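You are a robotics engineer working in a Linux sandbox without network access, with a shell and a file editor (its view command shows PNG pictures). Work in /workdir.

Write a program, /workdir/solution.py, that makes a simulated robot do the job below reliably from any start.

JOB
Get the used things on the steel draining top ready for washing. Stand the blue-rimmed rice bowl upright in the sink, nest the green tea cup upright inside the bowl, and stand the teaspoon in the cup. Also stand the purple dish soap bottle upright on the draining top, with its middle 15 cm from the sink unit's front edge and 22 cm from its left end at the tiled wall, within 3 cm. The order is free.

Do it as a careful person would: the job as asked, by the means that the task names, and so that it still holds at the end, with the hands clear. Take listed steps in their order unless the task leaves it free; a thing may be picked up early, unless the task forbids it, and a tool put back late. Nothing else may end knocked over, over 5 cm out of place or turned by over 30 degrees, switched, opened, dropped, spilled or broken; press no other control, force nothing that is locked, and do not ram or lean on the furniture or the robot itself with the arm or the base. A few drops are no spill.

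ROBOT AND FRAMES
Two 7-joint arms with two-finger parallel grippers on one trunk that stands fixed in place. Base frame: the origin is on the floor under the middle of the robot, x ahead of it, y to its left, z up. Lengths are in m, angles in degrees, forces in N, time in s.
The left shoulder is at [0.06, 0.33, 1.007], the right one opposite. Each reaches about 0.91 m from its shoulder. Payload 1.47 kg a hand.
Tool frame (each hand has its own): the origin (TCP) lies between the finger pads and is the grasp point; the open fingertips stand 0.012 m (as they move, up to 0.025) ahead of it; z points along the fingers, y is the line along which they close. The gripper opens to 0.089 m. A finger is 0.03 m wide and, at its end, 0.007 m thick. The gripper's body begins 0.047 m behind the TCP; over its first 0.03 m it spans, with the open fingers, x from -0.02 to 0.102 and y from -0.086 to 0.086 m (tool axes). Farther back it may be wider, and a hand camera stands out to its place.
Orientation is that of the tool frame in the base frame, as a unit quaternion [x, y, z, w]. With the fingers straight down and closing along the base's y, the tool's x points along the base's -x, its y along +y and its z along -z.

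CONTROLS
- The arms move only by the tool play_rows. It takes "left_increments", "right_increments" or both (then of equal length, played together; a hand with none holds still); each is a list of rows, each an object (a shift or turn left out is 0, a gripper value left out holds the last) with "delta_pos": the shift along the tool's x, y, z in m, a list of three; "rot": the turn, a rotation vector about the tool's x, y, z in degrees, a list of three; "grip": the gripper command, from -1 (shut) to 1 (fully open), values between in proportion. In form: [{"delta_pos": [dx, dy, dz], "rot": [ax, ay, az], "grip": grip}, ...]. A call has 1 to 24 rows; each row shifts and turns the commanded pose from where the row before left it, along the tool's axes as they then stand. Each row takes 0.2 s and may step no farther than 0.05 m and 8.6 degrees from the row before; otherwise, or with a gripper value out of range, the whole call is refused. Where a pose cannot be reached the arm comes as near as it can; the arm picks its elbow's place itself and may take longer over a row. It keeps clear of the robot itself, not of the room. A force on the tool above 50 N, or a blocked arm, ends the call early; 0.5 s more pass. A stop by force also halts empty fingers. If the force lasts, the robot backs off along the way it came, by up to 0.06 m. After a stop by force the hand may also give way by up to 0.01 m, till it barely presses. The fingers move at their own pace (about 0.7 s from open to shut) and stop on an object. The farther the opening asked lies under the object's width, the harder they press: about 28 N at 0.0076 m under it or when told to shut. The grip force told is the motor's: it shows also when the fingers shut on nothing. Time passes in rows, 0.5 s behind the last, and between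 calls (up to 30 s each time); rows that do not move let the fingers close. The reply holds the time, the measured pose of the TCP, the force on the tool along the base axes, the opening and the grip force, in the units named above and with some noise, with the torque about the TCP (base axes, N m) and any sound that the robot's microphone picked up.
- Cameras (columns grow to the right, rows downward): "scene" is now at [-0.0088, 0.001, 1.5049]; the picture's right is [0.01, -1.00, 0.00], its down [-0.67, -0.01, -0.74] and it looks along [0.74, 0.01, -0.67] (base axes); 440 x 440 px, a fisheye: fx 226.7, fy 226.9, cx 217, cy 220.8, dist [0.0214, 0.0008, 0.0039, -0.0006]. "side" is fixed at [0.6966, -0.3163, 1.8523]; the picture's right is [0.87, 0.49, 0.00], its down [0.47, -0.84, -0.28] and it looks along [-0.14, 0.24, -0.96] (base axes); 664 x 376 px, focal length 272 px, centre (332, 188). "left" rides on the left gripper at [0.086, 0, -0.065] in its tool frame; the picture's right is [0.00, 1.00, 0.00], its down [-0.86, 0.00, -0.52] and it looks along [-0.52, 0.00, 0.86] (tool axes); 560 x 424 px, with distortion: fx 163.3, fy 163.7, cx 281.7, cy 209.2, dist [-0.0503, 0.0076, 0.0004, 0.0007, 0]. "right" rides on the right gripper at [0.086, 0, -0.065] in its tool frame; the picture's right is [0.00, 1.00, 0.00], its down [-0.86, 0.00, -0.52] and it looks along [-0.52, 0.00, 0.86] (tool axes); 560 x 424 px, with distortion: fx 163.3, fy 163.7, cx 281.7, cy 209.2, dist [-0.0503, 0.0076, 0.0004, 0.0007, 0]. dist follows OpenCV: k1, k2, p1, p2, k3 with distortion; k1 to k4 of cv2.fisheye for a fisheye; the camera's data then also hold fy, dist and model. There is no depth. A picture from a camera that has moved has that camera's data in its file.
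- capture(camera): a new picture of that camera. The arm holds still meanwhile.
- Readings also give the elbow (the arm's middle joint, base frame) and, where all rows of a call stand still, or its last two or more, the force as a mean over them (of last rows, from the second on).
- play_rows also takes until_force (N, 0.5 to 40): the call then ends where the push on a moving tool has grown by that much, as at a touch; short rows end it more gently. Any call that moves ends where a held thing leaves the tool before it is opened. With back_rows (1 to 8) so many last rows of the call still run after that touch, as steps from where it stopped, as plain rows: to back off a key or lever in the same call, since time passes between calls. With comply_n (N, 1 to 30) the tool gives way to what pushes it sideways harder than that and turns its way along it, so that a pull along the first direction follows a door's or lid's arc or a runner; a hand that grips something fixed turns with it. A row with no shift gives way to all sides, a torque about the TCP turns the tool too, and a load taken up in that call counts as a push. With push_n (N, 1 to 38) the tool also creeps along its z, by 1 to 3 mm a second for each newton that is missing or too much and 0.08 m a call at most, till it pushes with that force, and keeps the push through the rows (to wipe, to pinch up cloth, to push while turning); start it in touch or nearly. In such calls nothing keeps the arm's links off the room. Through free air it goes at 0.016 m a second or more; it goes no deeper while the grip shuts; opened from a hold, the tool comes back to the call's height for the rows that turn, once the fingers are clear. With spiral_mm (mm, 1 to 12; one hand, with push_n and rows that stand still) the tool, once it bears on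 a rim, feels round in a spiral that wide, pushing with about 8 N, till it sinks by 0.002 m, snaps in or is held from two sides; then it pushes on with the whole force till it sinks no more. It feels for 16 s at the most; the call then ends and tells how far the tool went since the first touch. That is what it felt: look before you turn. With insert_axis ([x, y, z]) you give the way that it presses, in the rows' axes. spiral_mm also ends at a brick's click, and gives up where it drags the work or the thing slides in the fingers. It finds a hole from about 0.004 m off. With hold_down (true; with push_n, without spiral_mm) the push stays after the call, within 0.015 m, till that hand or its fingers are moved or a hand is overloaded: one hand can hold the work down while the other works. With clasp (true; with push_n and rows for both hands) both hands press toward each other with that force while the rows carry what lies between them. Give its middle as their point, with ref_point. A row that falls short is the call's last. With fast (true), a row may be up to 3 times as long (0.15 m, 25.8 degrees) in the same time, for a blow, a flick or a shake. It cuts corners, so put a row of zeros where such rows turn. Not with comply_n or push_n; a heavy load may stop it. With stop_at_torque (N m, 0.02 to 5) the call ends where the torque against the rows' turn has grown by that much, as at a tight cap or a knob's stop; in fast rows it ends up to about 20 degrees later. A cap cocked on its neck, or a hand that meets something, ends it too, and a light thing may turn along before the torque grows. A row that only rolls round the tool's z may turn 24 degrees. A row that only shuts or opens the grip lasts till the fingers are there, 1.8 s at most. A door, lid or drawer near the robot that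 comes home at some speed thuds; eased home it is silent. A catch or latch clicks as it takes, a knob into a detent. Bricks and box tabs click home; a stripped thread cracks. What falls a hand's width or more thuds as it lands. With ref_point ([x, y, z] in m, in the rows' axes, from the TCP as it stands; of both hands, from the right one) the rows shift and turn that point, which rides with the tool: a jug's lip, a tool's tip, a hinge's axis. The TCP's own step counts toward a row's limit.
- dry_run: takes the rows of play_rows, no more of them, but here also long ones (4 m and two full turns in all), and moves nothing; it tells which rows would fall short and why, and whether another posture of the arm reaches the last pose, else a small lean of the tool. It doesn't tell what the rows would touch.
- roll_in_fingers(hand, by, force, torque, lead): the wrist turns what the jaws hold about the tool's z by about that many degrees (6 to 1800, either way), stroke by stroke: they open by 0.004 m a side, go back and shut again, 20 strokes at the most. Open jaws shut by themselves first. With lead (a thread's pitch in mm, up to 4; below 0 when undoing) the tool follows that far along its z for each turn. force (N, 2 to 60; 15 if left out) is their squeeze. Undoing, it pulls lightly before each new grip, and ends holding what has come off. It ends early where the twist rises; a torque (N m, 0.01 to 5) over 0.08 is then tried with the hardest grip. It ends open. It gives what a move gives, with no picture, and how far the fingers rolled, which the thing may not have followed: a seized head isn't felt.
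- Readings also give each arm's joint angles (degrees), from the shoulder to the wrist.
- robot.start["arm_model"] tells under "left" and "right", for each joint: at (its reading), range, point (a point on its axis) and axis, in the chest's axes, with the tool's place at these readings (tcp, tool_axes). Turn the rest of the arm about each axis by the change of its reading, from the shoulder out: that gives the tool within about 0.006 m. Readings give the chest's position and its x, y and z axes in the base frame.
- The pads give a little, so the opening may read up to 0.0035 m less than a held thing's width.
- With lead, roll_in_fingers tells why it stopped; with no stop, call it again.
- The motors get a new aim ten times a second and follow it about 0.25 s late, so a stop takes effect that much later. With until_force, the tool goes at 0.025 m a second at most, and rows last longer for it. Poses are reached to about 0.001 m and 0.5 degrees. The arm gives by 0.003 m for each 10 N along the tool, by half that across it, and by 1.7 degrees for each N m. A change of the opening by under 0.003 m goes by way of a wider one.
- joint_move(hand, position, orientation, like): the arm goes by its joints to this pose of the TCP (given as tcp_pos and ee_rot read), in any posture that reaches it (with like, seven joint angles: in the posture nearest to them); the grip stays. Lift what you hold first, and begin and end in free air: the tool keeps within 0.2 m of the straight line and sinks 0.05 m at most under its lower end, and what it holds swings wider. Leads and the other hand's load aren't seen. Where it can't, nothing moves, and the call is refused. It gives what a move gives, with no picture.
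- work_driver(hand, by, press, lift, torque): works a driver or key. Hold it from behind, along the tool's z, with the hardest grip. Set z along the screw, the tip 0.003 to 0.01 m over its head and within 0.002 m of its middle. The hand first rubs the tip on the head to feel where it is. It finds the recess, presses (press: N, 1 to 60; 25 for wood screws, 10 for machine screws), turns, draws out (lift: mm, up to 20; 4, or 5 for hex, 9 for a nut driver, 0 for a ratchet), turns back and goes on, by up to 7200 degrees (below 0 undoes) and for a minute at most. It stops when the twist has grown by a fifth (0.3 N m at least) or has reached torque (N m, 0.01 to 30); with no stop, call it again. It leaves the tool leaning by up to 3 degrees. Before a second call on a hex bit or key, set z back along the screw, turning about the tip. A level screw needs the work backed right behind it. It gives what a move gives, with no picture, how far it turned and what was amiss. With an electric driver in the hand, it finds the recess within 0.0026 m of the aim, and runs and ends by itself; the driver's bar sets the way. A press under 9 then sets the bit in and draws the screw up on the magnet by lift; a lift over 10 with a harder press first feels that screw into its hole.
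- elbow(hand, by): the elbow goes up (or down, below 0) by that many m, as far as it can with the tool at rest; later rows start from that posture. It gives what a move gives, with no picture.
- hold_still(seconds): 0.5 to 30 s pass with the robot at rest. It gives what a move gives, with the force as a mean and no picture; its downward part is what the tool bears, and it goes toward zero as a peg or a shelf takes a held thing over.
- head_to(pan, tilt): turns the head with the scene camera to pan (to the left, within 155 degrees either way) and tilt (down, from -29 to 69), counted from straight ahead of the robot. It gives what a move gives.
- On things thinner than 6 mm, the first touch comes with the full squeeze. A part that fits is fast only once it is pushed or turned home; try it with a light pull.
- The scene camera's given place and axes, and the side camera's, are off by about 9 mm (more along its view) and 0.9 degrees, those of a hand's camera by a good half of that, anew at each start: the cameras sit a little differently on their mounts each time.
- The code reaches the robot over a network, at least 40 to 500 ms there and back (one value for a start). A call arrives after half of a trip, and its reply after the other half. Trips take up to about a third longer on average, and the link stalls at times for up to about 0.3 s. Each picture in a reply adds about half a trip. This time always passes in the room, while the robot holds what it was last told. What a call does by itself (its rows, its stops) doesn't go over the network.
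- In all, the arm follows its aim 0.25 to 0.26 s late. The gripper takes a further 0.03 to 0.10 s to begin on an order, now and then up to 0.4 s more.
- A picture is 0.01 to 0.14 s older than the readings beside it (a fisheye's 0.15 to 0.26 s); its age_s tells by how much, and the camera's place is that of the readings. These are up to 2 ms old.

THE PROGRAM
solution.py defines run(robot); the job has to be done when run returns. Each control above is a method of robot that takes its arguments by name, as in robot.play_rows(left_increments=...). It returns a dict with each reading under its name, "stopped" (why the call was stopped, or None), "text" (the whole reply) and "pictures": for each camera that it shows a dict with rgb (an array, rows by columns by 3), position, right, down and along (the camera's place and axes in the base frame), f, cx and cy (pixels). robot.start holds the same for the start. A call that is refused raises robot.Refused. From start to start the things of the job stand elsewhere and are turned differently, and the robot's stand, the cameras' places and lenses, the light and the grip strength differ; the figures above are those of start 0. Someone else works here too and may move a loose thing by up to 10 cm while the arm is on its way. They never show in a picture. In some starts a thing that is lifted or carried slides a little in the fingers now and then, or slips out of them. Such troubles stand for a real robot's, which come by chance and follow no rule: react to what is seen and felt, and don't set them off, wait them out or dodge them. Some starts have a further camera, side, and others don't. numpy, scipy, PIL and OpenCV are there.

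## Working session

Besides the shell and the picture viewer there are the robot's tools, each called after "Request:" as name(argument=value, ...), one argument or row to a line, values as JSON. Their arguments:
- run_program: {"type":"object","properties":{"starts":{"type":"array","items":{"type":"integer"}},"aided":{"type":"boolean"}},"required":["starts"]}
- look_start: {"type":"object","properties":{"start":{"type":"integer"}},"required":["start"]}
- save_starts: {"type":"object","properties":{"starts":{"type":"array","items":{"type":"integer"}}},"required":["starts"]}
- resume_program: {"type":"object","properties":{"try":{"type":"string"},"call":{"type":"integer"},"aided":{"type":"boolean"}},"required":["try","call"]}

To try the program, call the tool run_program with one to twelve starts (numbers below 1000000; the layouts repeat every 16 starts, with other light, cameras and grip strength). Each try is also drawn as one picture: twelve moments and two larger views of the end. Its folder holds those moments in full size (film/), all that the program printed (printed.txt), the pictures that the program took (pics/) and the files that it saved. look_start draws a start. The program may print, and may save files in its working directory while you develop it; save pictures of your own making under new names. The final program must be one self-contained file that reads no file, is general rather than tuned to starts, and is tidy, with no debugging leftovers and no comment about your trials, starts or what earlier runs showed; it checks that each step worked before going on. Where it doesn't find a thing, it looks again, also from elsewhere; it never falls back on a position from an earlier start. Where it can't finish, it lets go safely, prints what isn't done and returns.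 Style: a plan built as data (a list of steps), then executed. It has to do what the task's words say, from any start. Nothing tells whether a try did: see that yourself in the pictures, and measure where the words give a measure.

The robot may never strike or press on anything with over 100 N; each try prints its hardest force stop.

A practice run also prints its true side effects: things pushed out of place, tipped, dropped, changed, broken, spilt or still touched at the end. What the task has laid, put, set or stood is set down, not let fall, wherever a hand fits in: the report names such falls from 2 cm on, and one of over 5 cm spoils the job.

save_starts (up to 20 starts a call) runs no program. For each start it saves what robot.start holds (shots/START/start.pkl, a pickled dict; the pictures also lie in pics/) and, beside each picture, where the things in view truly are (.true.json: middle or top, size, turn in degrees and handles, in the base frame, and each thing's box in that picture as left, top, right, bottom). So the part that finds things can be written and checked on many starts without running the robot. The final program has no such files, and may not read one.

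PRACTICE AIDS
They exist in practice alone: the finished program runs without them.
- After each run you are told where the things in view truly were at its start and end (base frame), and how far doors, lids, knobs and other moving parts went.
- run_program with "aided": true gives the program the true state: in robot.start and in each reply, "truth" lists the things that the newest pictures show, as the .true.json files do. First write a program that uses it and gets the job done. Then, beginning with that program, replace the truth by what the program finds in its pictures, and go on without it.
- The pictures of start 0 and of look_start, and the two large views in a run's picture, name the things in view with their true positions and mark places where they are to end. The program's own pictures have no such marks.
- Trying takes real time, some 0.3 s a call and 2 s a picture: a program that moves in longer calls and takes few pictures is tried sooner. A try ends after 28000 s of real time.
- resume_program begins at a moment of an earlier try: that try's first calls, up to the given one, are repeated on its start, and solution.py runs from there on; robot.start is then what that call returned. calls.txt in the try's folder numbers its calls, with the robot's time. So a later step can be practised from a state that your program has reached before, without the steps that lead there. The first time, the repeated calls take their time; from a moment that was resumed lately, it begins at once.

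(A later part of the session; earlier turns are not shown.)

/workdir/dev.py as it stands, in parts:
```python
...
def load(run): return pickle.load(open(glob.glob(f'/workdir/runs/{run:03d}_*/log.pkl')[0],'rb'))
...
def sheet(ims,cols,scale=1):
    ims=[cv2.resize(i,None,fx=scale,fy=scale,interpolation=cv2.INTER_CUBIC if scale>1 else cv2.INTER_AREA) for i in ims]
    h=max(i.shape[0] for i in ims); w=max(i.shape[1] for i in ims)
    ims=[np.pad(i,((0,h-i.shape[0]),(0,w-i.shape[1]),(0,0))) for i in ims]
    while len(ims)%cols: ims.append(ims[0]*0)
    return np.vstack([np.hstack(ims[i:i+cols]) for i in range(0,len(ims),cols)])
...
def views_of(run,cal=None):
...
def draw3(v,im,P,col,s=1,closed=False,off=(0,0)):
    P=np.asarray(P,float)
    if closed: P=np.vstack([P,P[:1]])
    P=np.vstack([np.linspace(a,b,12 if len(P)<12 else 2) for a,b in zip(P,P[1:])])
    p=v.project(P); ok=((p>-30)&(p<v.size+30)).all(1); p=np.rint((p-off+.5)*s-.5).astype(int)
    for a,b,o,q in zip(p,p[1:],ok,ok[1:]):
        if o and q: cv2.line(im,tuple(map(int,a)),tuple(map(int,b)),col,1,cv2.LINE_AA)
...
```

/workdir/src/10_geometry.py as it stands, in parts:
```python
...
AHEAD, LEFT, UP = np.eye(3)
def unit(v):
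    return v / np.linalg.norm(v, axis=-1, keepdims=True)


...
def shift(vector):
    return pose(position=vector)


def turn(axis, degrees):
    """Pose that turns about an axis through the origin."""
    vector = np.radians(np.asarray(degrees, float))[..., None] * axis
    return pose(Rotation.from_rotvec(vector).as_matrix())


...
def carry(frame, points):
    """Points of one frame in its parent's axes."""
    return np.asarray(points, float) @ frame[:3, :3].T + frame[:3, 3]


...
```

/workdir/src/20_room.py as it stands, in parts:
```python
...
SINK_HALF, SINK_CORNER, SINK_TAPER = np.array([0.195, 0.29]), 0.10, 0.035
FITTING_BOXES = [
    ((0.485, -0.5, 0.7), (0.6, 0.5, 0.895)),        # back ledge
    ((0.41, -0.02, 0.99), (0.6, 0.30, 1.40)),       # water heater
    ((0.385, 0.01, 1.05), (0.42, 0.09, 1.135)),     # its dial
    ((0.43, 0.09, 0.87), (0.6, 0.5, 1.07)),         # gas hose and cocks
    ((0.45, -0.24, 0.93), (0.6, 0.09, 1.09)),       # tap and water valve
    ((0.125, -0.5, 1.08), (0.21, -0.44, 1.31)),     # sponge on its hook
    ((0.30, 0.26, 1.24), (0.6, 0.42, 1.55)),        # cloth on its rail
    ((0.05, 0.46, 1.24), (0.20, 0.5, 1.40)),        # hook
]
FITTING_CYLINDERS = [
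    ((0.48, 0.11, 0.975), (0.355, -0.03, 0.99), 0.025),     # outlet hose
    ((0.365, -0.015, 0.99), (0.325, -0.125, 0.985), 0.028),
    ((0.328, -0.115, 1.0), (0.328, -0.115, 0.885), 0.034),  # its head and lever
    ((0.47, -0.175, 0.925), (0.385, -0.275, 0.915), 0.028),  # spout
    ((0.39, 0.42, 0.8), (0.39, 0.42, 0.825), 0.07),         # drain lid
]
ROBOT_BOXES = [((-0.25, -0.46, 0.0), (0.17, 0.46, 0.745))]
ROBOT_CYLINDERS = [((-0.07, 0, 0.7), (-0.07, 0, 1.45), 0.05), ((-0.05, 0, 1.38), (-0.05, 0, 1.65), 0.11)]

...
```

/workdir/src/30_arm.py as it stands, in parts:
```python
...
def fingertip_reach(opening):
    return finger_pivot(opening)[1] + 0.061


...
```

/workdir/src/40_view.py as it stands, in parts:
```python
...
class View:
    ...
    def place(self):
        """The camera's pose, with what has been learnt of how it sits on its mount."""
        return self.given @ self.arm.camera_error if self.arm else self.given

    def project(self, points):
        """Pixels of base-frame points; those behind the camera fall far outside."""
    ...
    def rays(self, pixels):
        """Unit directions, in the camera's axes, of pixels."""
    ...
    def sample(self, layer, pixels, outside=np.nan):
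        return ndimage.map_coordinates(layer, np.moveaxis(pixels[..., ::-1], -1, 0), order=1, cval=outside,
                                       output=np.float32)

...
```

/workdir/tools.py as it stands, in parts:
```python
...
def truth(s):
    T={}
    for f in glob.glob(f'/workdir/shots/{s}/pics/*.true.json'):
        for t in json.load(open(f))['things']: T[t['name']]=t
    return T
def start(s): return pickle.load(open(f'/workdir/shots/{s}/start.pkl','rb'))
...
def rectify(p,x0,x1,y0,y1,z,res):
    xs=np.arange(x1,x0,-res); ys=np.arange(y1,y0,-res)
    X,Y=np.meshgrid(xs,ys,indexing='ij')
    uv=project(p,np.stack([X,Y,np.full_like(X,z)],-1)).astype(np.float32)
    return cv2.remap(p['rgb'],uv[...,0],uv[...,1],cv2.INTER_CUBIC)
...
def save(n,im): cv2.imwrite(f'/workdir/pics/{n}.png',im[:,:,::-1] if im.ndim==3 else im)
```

View /workdir/pics/s1.png

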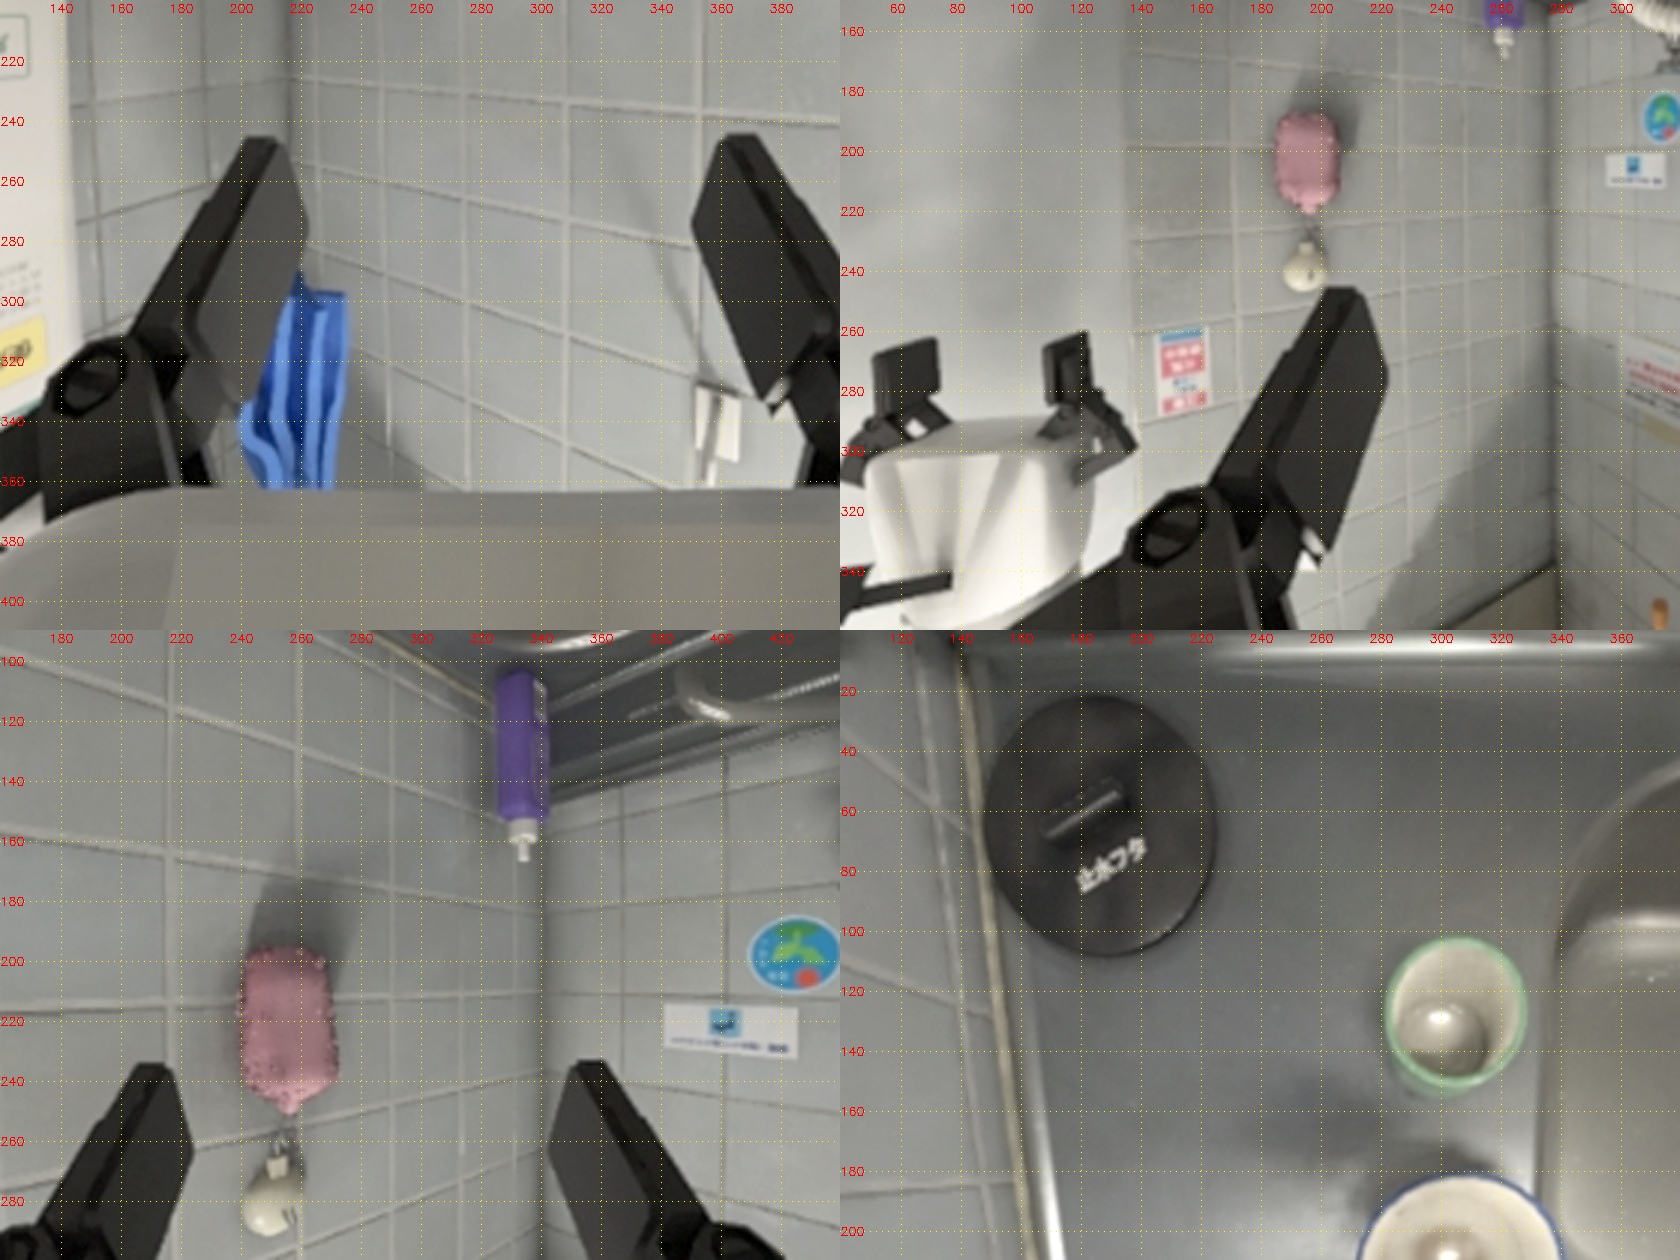

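```bash
cd /workdir && cat > /tmp/v9.py <<'E'
exec(open('/workdir/dev.py').read())
V=views_of(6,'/workdir/cal6.pkl'); U=np.array([.345,0,0])
def onplane(k,u,w,ax,val):
    P=V[k].place; d=P[:3,:3]@V[k].rays([[u,w]])[0]; return (P[:3,3]+d*(val-P[ax,3])/d[ax]-U).round(3)
print('hook',onplane(10,351,328,1,.495),onplane(10,366,352,1,.495))
print('sponge hook',onplane(20,250,291,1,-.495))
from collections import defaultdict
D=defaultdict(list)
for s in range(32):
    T=truth(s); x=T['sink bowl']['top'][0]-.245
    for n,t in T.items(): D[n].append(np.array(t.get('centre',t.get('top')))-[x,0,0])
for n,a in D.items(): a=np.array(a); print(n,len(a),a.min(0),a.max(0))
for s in range(16):
    T=truth(s); x=T['sink bowl']['top'][0]-.245
    print(s,round(x,3),[(np.array(T[n]['centre'][:2])-[x,0]).round(3).tolist()+([T[n]['yaw']] if n in('teaspoon','dish soap bottle') else []) if n in T else None for n in ('used rice bowl','tea cup','teaspoon','dish soap bottle')])
import tools
ims=[]
for s in range(16):
    x=truth(s)['sink bowl']['top'][0]-.245
    ims.append(tools.rectify(start(s)['pictures']['left'],x-.05,x+.55,-.2,.55,.8,.0018))
save('s1',sheet(ims,4))
E
python /tmp/v9.py
```

```text
hook [0.104 0.495 1.435] [0.072 0.495 1.479]
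sponge hook [ 0.165 -0.495  1.304]
used rice bowl 32 [0.047 0.184 0.831] [0.15  0.423 0.831]
sink bowl 32 [ 0.245 -0.146  0.64 ] [ 0.245 -0.146  0.64 ]
tea cup 32 [0.055 0.173 0.839] [0.362 0.271 0.839]
teaspoon 32 [0.063 0.261 0.802] [0.299 0.449 0.802]
dish soap bottle 32 [ 0.28  -0.474  0.894] [ 0.46  -0.396  0.894]
draining top 32 [0.205 0.32  0.8  ] [0.205 0.32  0.8  ]
heater outlet lever 32 [ 0.307 -0.124  0.94 ] [ 0.307 -0.124  0.94 ]
heater outlet hose 31 [ 0.366 -0.022  0.988] [ 0.366 -0.021  0.988]
heater ignition button 32 [0.393 0.05  1.093] [0.393 0.05  1.093]
heater temperature dial 30 [0.408 0.05  1.093] [0.408 0.05  1.093]
net sponge 14 [ 0.169 -0.472  1.163] [ 0.17  -0.472  1.163]
heater capacity slider 23 [0.437 0.083 1.018] [0.437 0.083 1.018]
microfibre cloth 14 [0.377 0.334 1.404] [0.378 0.334 1.408]
heater battery drawer 18 [0.484 0.225 1.076] [0.484 0.225 1.076]
heater gas cock 14 [0.455 0.42  1.007] [0.455 0.42  1.007]
heater water valve 9 [ 0.5   -0.131  1.049] [ 0.5   -0.131  1.049]
cold tap handle 5 [ 0.5   -0.185  1.042] [ 0.5   -0.185  1.042]
spare gas cock 5 [0.455 0.332 0.897] [0.455 0.333 0.897]
cold tap spout 7 [ 0.426 -0.235  0.922] [ 0.426 -0.234  0.922]
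lower rail arm 2 [0.412 0.35  1.44 ] [0.412 0.35  1.44 ]
drain lid 1 [0.388 0.418 0.813] [0.388 0.418 0.813]
0 0.345 [[0.15, 0.213], [0.28, 0.22], [0.063, 0.428, -140.0], [0.436, -0.453, -5.0]]
1 0.345 [[0.068, 0.303], [0.331, 0.271], [0.232, 0.265, 99.0], [0.404, -0.453, -152.0]]
2 0.395 [[0.076, 0.423], [0.362, 0.245], [0.183, 0.287, -3.0], [0.45, -0.455, -107.0]]
3 0.245 [[0.055, 0.35], [0.271, 0.236], [0.175, 0.449, 178.0], [0.28, -0.468, 146.0]]
4 0.295 [[0.104, 0.344], [0.212, 0.191], [0.299, 0.261, -179.0], [0.342, -0.474, 12.0]]
5 0.295 [[0.118, 0.213], [0.262, 0.181], [0.283, 0.281, -3.0], [0.396, -0.459, 0.0]]
6 0.345 [[0.073, 0.184], [0.233, 0.197], [0.093, 0.298, 19.0], [0.439, -0.461, -55.0]]
7 0.345 [[0.076, 0.357], [0.125, 0.213], [0.182, 0.381, -90.0], [0.34, -0.467, 86.0]]
8 0.345 [[0.09, 0.21], [0.297, 0.27], [0.096, 0.387, 132.0], [0.45, -0.438, -128.0]]
9 0.345 [[0.075, 0.248], [0.236, 0.191], [0.119, 0.391, -17.0], [0.46, -0.443, 67.0]]
10 0.345 [[0.118, 0.373], [0.055, 0.173], [0.295, 0.372, -88.0], [0.411, -0.473, -166.0]]
11 0.345 [[0.069, 0.397], [0.338, 0.191], [0.19, 0.395, -98.0], [0.422, -0.447, -110.0]]
12 0.295 [[0.047, 0.398], [0.295, 0.182], [0.198, 0.321, -17.0], [0.451, -0.396, 97.0]]
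13 0.295 [[0.119, 0.29], [0.271, 0.177], [0.101, 0.427, 139.0], [0.45, -0.454, -113.0]]
14 0.345 [[0.052, 0.329], [0.198, 0.207], [0.228, 0.405, -68.0], [0.414, -0.453, -152.0]]
15 0.295 [[0.08, 0.379], [0.169, 0.21], [0.235, 0.435, 157.0], [0.354, -0.463, 156.0]]
```

View /workdir/pics/s1.png

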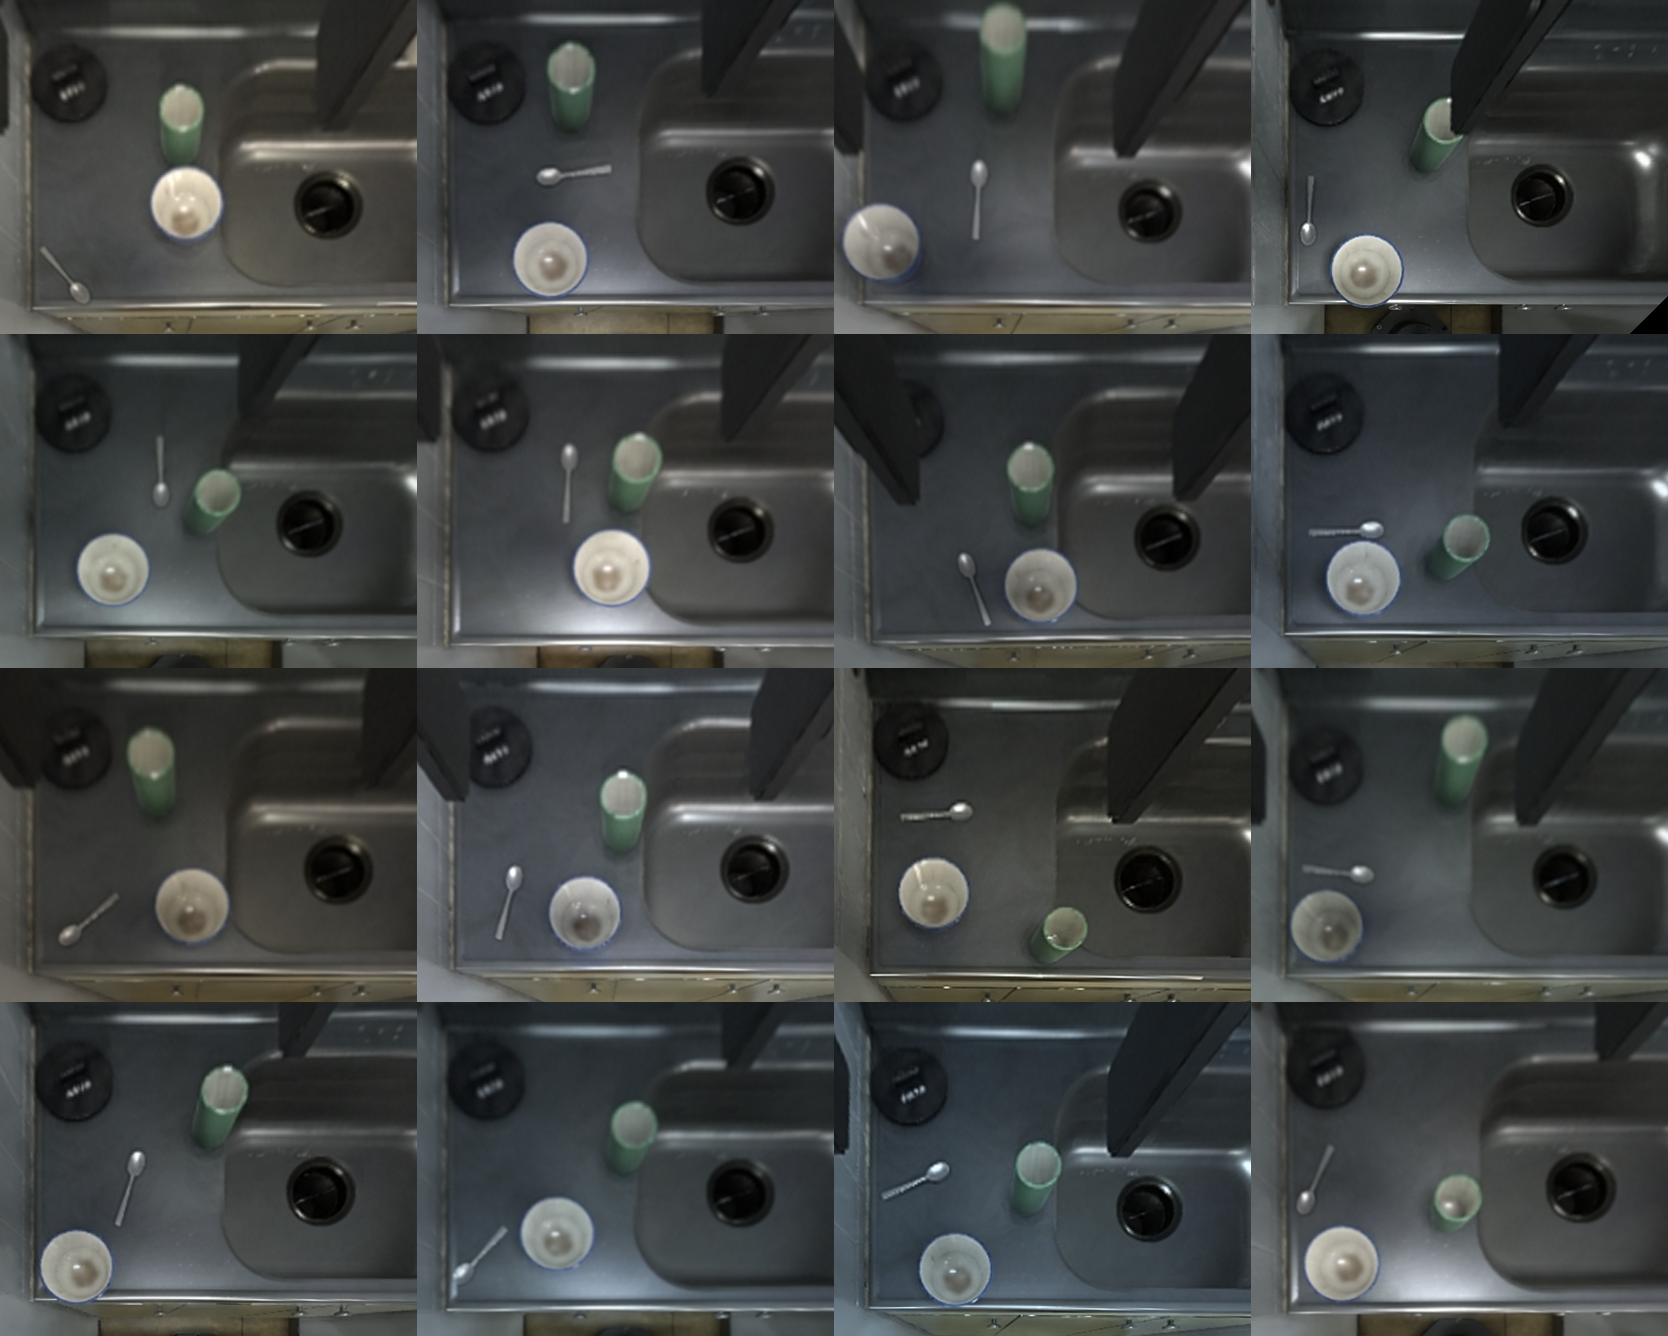

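```bash
cd /workdir && python - <<'E'
s=open('src/20_room.py').read()
a=s.index('FITTING_BOXES = ['); b=s.index('ROBOT_BOXES')
s=s[:a]+'''FITTING_BOXES = [
    ((0.485, -0.5, 0.7), (0.6, 0.5, 0.89)),         # back ledge
    ((0.415, -0.05, 1.005), (0.6, 0.245, 1.40)),    # water heater
    ((0.385, 0.015, 1.055), (0.42, 0.085, 1.13)),   # its dial
    ((0.43, 0.09, 0.87), (0.6, 0.5, 1.04)),         # gas hose and cocks
    ((0.465, -0.23, 0.90), (0.6, 0.09, 1.07)),      # tap and water valve
    ((0.13, -0.5, 1.085), (0.21, -0.445, 1.31)),    # sponge on its hook
    ((0.30, 0.26, 1.26), (0.6, 0.42, 1.55)),        # cloth
    ((0.05, 0.22, 1.41), (0.6, 0.5, 1.55)),         # its rail
]
FITTING_CYLINDERS = [
    ((0.44, 0.115, 0.95), (0.385, 0.075, 1.005), 0.02),     # outlet hose
    ((0.395, 0.09, 0.997), (0.355, -0.005, 1.044), 0.022),
    ((0.36, 0.01, 1.042), (0.33, -0.115, 1.036), 0.022),
    ((0.329, -0.115, 1.04), (0.329, -0.115, 0.893), 0.033),  # its head and lever
    ((0.48, -0.175, 0.922), (0.375, -0.293, 0.91), 0.026),  # spout
    ((0.403, 0.418, 0.8), (0.403, 0.418, 0.828), 0.073),    # drain lid
]
'''+s[b:]
s=s.replace("ROBOT_BOXES = [((-0.25, -0.46, 0.0), (0.17, 0.46, 0.745))]","ROBOT_BOXES = [((-0.25, -0.46, 0.0), (0.2, 0.46, 0.745))]")
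open('src/20_room.py','w').write(s)
E
cat > /tmp/j1.py <<'E'
exec(open('/workdir/dev.py').read())
L=load(6); st=dict(L[0][2])
print(np.array(st['arm_model']['left']['range']).tolist())
for n,k,o in L[1:]:
    if n=='joint_move':
        h=k['hand']; like=np.array(k['like']); q=np.array(o[h+'_joint angles']); q0=np.array(st[h+'_joint angles'])
        print(h[0],like.round().astype(int),(q-like).round().astype(int),'step',int(np.abs(like-q0).max()),'dt %.1f'%(o['t']-st['t']))
    if n not in('capture','dry_run'): st.update(o)
E
python /tmp/j1.py | tr -s ' '
```

```text
[[-175.0, 175.0], [-116.0, 118.0], [-175.0, 175.0], [-3.0, 181.0], [-175.0, 175.0], [-95.0, 178.0], [-175.0, 175.0]]
r [ 17 -12 10 96 -3 96 -136] [ 1 0 -1 0 0 0 0] step 21 dt 3.0
r [ -23 -33 13 90 9 122 -127] [ 4 0 -1 0 -1 0 2] step 40 dt 1.6
l [-19 -40 20 114 12 111 -92] [0 0 0 0 0 0 0] step 70 dt 3.3
l [-52 -46 38 119 22 118 -21] [ 2 1 -1 0 -1 -1 2] step 70 dt 2.2
l [-85 -52 55 123 32 124 49] [ 3 3 -1 0 -1 -2 2] step 68 dt 2.3
l [-105 -81 46 107 63 128 135] [ 5 5 4 0 -4 -6 3] step 83 dt 2.5
l [-105 -81 46 107 63 128 135] [ 5 6 4 0 -4 -6 3] step 5 dt 0.9
l [-105 -81 46 107 63 128 135] [ 5 6 4 0 -4 -6 3] step 5 dt 0.8
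l [-92 -66 66 107 50 99 60] [0 0 0 0 0 0 0] step 78 dt 2.5
l [-75 -47 59 123 39 79 24] [ 3 3 -1 0 -3 -2 2] step 35 dt 4.2
l [-50 -36 52 132 33 55 -14] [-2 -2 1 0 2 1 -2] step 40 dt 1.7
l [-50 -11 57 113 20 73 -89] [ 5 1 -4 0 -1 0 1] step 72 dt 2.6
l [ -1 -13 10 144 -12 15 -159] [ 2 0 -2 0 -2 0 2] step 70 dt 2.5
l [ -8 -21 14 152 -40 7 -127] [ 1 0 -2 0 -3 0 2] step 31 dt 3.4
l [ -8 -29 7 155 -65 12 -101] [ 1 0 -1 0 0 0 0] step 23 dt 1.4
l [ 14 -3 30 129 -68 34 -83] [0 0 0 0 0 0 0] step 26 dt 1.6
l [ 16 2 27 123 -45 38 -14] [-3 0 2 0 0 0 0] step 69 dt 2.5
l [ 18 7 23 117 -23 43 56] [-3 0 3 0 -1 0 1] step 69 dt 2.3
l [ 32 31 15 85 -16 72 141] [0 0 0 0 0 0 0] step 85 dt 2.8
l [ 22 37 34 82 -26 76 57] [ 1 0 -2 0 1 0 -1] step 84 dt 2.8
l [ 12 44 52 80 -36 80 -27] [-1 0 1 0 -1 0 0] step 83 dt 2.5
l [ 2 50 70 77 -46 84 -111] [ 1 -2 -3 0 3 -2 -1] step 84 dt 2.5
l [ -2 -42 31 129 -13 36 -141] [ 2 1 -1 0 -3 0 2] step 90 dt 2.9
l [ -9 -17 49 108 -47 93 -81] [0 0 0 0 0 0 0] step 58 dt 2.3
l [-27 -20 43 111 -77 15 -80] [ 1 0 -1 0 -1 0 1] step 78 dt 2.7
l [ -46 -23 37 114 -107 -63 -80] [ 4 1 -2 0 -1 2 0] step 78 dt 2.3
l [-102 -58 78 129 -113 -80 -62] [ 1 4 1 -1 -2 3 2] step 60 dt 5.0
l [-112 -69 84 130 -110 -81 -62] [ 0 4 1 0 -2 3 1] step 14 dt 1.0
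l [-112 -71 78 128 -92 -69 -71] [ 1 4 1 -1 -3 4 1] step 21 dt 1.6
l [-107 -64 85 123 -32 -9 -84] [ 0 0 -1 -1 -6 0 5] step 63 dt 2.8
l [-102 -60 92 118 31 47 -97] [ 0 2 1 1 -3 -1 2] step 68 dt 2.0
l [-116 -57 95 117 62 72 -106] [ 0 2 1 0 -2 -2 1] step 33 dt 1.5
l [-54 -36 41 140 23 52 -51] [ 3 1 -2 0 -3 -1 2] step 61 dt 2.9
l [-44 -44 63 158 48 57 -21] [ 2 2 -2 0 -3 -2 2] step 28 dt 1.5
l [-49 -29 55 141 53 64 -14] [0 0 0 0 0 0 0] step 16 dt 1.5
l [-90 -64 80 113 78 69 -9] [ 0 3 2 0 -2 -2 0] step 41 dt 1.7
l [-85 -87 103 102 89 76 -6] [ 0 2 1 0 -2 -2 0] step 26 dt 1.3
l [-92 -76 111 97 84 69 -5] [ 0 1 1 0 -1 -1 0] step 8 dt 2.2
l [-101 -70 120 96 70 60 -6] [ 0 0 0 0 1 0 -1] step 13 dt 1.1
l [-104 -66 120 96 66 59 -1] [ 0 0 0 0 1 0 -1] step 5 dt 2.3
l [-107 -65 131 89 57 54 4] [ 1 -1 -1 0 1 1 0] step 11 dt 1.1
l [-113 -64 135 81 55 53 6] [ 1 -1 -2 -1 1 1 0] step 8 dt 2.0
l [-123 -62 145 81 41 50 10] [0 0 0 0 0 0 0] step 14 dt 1.2
l [-108 -61 137 83 50 57 -10] [ 1 -1 -2 0 2 1 -1] step 19 dt 2.5
l [-101 -65 133 85 55 54 -15] [ 0 0 -1 0 0 0 0] step 5 dt 1.0
l [-89 -36 101 79 36 50 -62] [ 0 0 0 0 -1 -1 0] step 46 dt 3.7
l [-107 -50 100 122 5 46 -94] [ 0 1 1 0 -2 0 2] step 42 dt 2.5
l [-102 -35 100 97 -2 54 -71] [0 0 0 0 0 0 0] step 25 dt 2.7
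l [-105 -67 126 82 22 71 -66] [ 0 -1 -1 0 1 0 -1] step 32 dt 2.2
l [-63 -35 103 117 89 18 -94] [ 0 -1 0 0 0 0 0] step 66 dt 4.3
l [ -21 -2 80 153 156 -36 -122] [ 5 -1 -5 0 1 0 -1] step 66 dt 2.1
l [ -21 -9 68 154 157 -17 -111] [-1 0 1 0 1 0 -1] step 18 dt 1.2
l [ -6 6 80 135 156 -2 -104] [-2 -1 2 0 -4 0 5] step 18 dt 3.7
l [ -19 -14 49 113 84 61 -103] [ 1 0 -1 0 0 0 0] step 68 dt 2.2
l [ -32 -35 17 90 12 123 -102] [ 3 0 -1 0 -1 0 2] step 72 dt 2.4
r [ -10 0 32 112 0 69 -158] [ 3 0 -2 0 0 0 0] step 53 dt 2.0
r [-32 -4 49 115 14 65 -79] [ 7 0 -6 0 -1 0 1] step 78 dt 2.7
r [-52 -22 61 113 22 72 2] [ 3 2 -2 0 -2 -1 2] step 80 dt 2.7
r [-78 -41 80 110 30 80 82] [ 0 1 0 0 -1 0 0] step 78 dt 2.4
r [-43 -30 56 133 28 47 -4] [ 1 1 -1 0 -2 0 1] step 86 dt 2.8
r [-67 -12 67 135 -65 16 -87] [ 5 2 -4 0 -3 2 2] step 91 dt 2.9
r [-130 -20 121 118 -82 7 -70] [ 4 -2 -4 0 4 -2 -2] step 67 dt 2.4
r [-114 -29 108 125 -35 1 -18] [0 0 0 0 1 0 0] step 54 dt 2.2
r [-101 -36 100 132 9 -3 37] [0 0 0 0 1 0 0] step 55 dt 1.9
r [-85 -40 94 132 72 10 59] [0 0 0 0 0 0 0] step 63 dt 4.0
r [-76 -40 77 132 139 22 76] [ 0 1 0 0 1 -1 -1] step 66 dt 2.1
r [-43 -21 78 111 139 -73 98] [1 0 0 0 0 0 0] step 93 dt 3.0
r [-75 -36 88 112 83 -20 10] [-26 27 42 -4 -7 -25 -15] step 88 dt 5.3
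r [-114 -41 101 113 36 25 -59] [ 0 1 0 0 -2 -1 1] step 69 dt 4.1
r [-116 -57 104 110 12 50 -99] [ 0 1 1 0 -2 0 1] step 41 dt 1.6
```

```bash
cd /workdir && cat > /tmp/f1.py <<'E'
exec(open('/workdir/dev.py').read())
V=views_of(6,'/workdir/cal6.pkl')
ims=[]
for vs in (V[:12],V[12:21]):
    m=np.mean([v.rgb for v in vs],0); v=vs[0]
    s=6; x0,y0=140,220
    im=cv2.resize(np.uint8(np.clip(m*1.8,0,255))[y0:y0+135,x0:x0+280],None,fx=s,fy=s,interpolation=cv2.INTER_CUBIC)
    pad=v.opening/2; tip=fingertip_reach(v.opening); print(v.opening,tip)
    for sg in (1,-1):
        P=np.array([(.015,pad+.012,tip-.032),(.015,pad+.007,tip),(.015,pad,tip),(-.015,pad,tip),(-.015,pad,tip-.035)])*[1,sg,1]
        draw3(v,im,carry(v.tool,P),(255,0,0),s,off=(x0,y0))
    ims.append(im)
save('s1',sheet(ims,1))
E
python /tmp/f1.py
```

```text
0.089 0.012008927622589947
0.0889 0.012051129592437829
```

View /workdir/pics/s1.png

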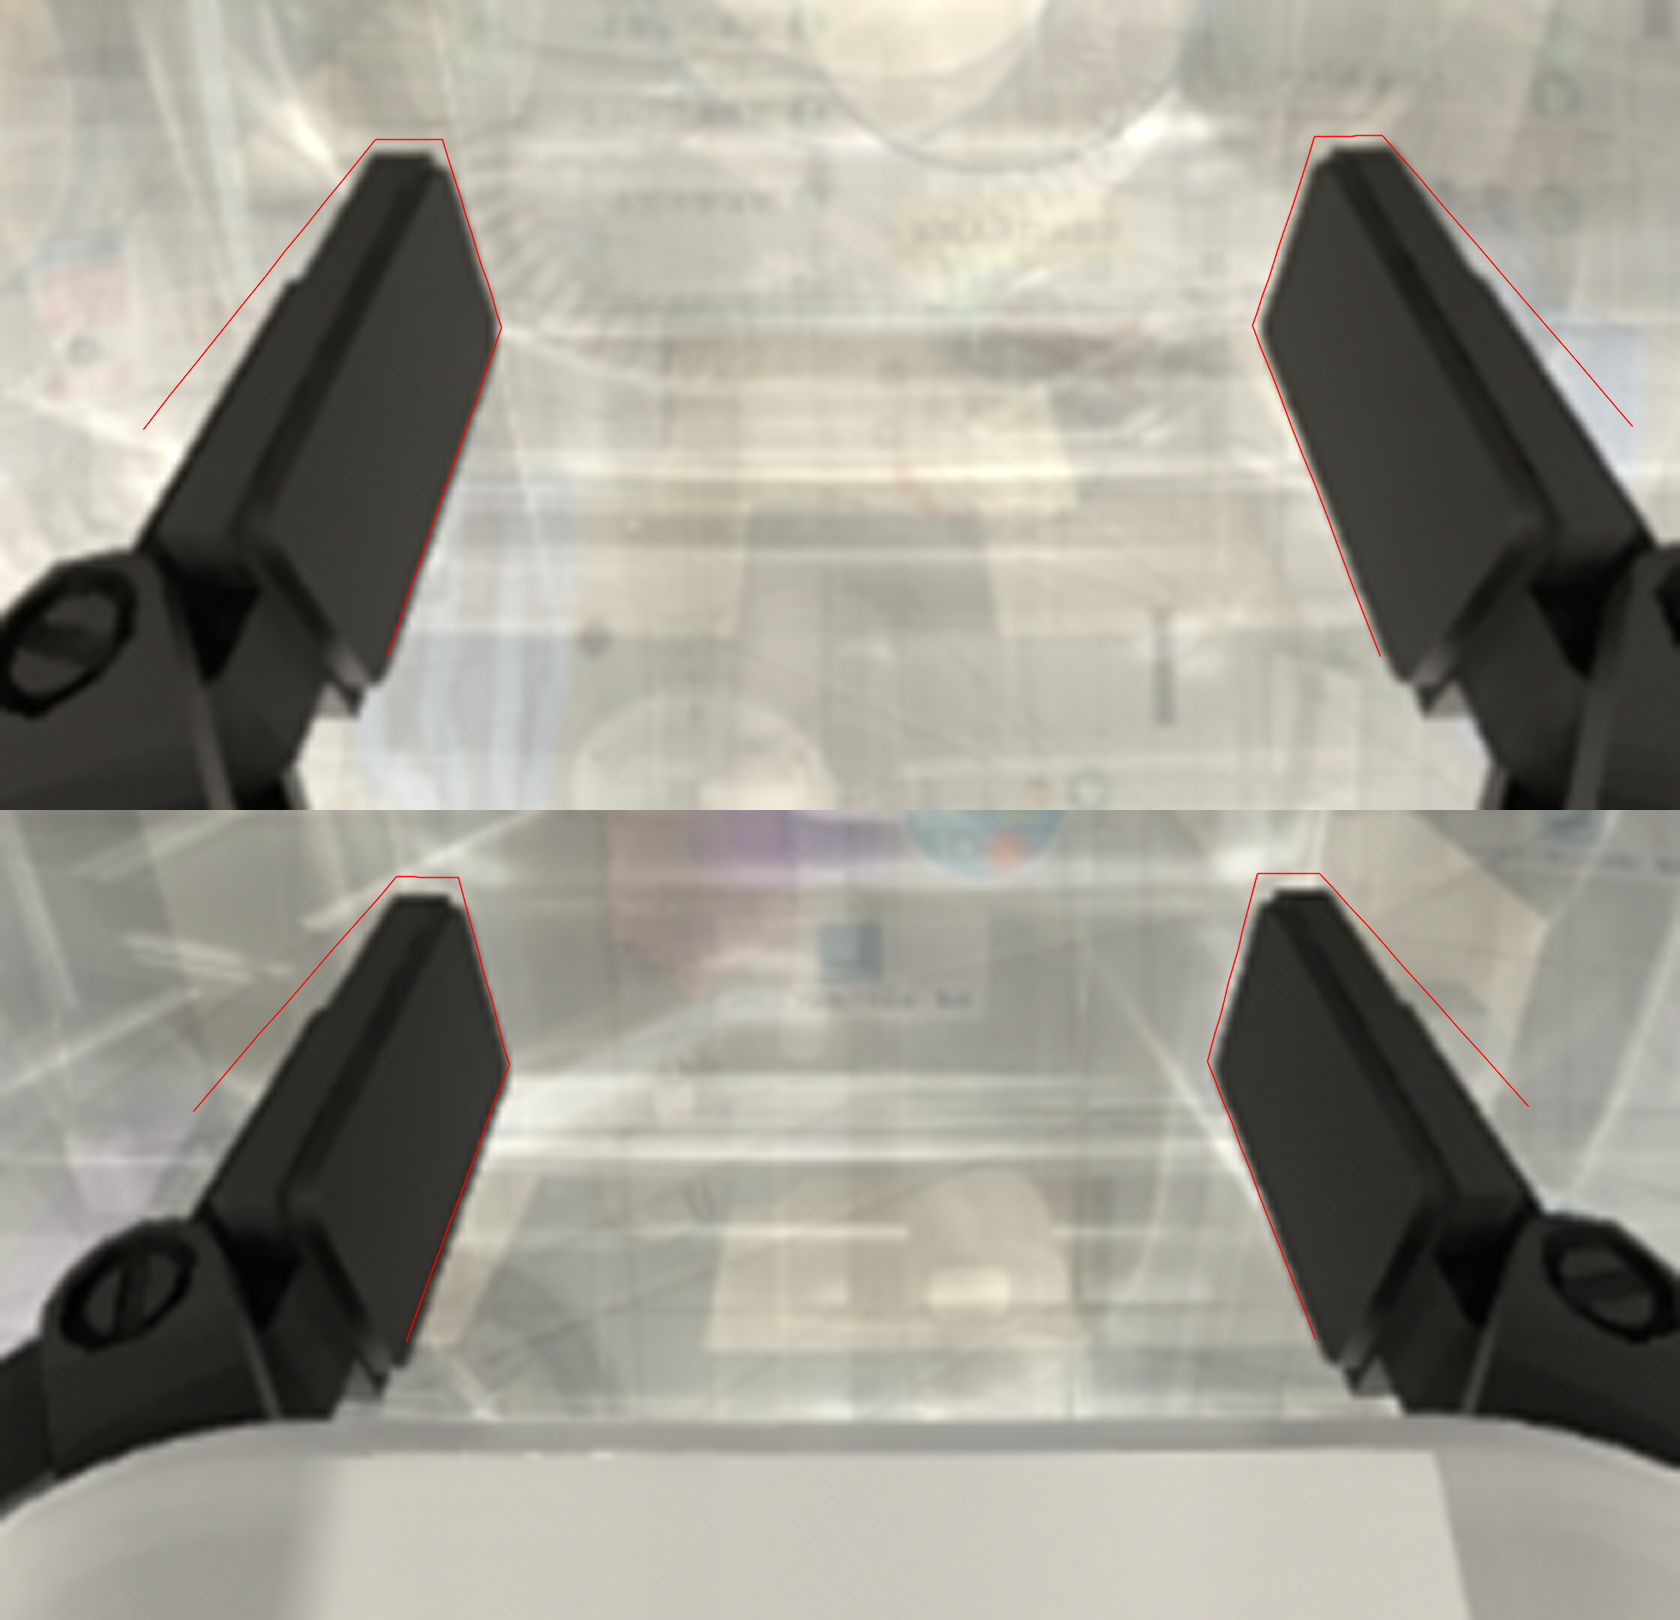

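```bash
cd /workdir && cat > /tmp/f2.py <<'E'
exec(open('/workdir/dev.py').read())
V=views_of(6,'/workdir/cal6.pkl')[:21]
pad=.0445; tip=.012
segs=[((.015,.007,-.036),(.015,.007,-.019),(0,1,0)),((.015,.006,-.014),(.015,.006,-.003),(0,1,0)),((.014,.0055,0),(.014,.002,0),(0,0,1)),((.011,0,-.001),(-.013,0,-.001),(0,-1,0)),((-.015,0,-.004),(-.015,0,-.034),(0,-1,0))]
o=np.arange(-.004,.004,.0001)
for a,b,n in segs:
    a,b,n=map(np.array,(a,b,n)); out=[]
    for vs in (V[:12],V[12:]):
      for sg in (1,-1):
        S=0
        t=np.linspace(0,1,12)[:,None]
        P=(a*(1-t)+b*t+[0,pad,tip])[None,None]+(o[:,None,None,None]*(1-t)+o[None,:,None,None]*t)*n
        for v in vs:
            g=np.exp(v.brightness)
            f=lambda d:v.sample(g,v.project(carry(v.tool,(P+d*n)*[1,sg,1])))
            S=S+(f(.0007)-f(-.0007)).mean(-1)
        i,j=np.unravel_index(S.argmax(),S.shape); out.append((o[i]*1e3,o[j]*1e3))
    print(a,b,n,np.round(out,1).tolist(),np.mean(out,0).round(2))
# spoon outline, rectified
ims=[]
for k in (0,2,6,1):
    v=V[k]; r=.0002; a=np.arange(-.08,.08,r); b=np.arange(.025,-.025,-r)
    P=carry(shift([.408,.428,.804])@turn(UP,-140),np.stack(np.broadcast_arrays(a[None],b[:,None],0),-1))
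    p=v.project(P).astype(np.float32); im=cv2.remap(v.rgb,p[...,0],p[...,1],cv2.INTER_CUBIC)
    im[::5,::50]=(255,0,0); im[25::50,::5]=(255,0,0); im[:,400]=(0,255,0); im[125]=(0,255,0)
    ims.append(im)
for k in (17,18,19,16):
    v=V[k]; r=.0002; a=np.arange(.12,.2,r); b=np.arange(.025,-.025,-r)
    c=np.array([.7814,-.4518,.8]); s=unit(np.cross(UP,c-v.place[:3,3]))
    p=v.project(c+a[None,:,None]*UP+b[:,None,None]*s).astype(np.float32); im=cv2.remap(v.rgb,p[...,0],p[...,1],cv2.INTER_CUBIC)
    im[::5,::50]=(255,0,0); im[25::50,::5]=(255,0,0); im[125]=(0,255,0)
    ims.append(im)
save('s1',np.vstack([sheet(ims[:4],2),sheet(ims[4:],4)]))
E
python /tmp/f2.py
```

```text
[ 0.015  0.007 -0.036] [ 0.015  0.007 -0.019] [0 1 0] [[1.2, 1.0], [1.5, 1.3], [0.2, -0.1], [-0.7, -0.8]] [0.55 0.35]
[ 0.015  0.006 -0.014] [ 0.015  0.006 -0.003] [0 1 0] [[1.4, 1.4], [1.1, 1.3], [0.4, 0.5], [-0.3, -0.2]] [0.65 0.75]
[0.014  0.0055 0.    ] [0.014 0.002 0.   ] [0 0 1] [[-0.2, -0.1], [-0.0, -0.2], [-1.5, -1.6], [-1.5, -1.7]] [-0.8 -0.9]
[ 0.011  0.    -0.001] [-0.013  0.    -0.001] [ 0 -1  0] [[0.2, 0.1], [0.2, -0.0], [-0.0, 0.2], [0.5, 0.8]] [0.22 0.27]
[-0.015  0.    -0.004] [-0.015  0.    -0.034] [ 0 -1  0] [[-0.2, -0.1], [-0.1, -0.0], [0.3, 0.3], [0.5, 1.1]] [0.12 0.32]Traceback (most recent call last):
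  File "/tmp/f2.py", line 33, in <module>
    save('s1',np.vstack([sheet(ims[:4],2),sheet(ims[4:],4)]))
              ~~~~~~~~~^^^^^^^^^^^^^^^^^^^^^^^^^^^^^^^^^^^^^
    return _nx.concatenate(arrs, 0, dtype=dtype, casting=casting)
           ~~~~~~~~~~~~~~~^^^^^^^^^^^^^^^^^^^^^^^^^^^^^^^^^^^^^^^
ValueError: all the input array dimensions except for the concatenation axis must match exactly, but along dimension 1, the array at index 0 has size 1600 and the array at index 1 has size 1604
```

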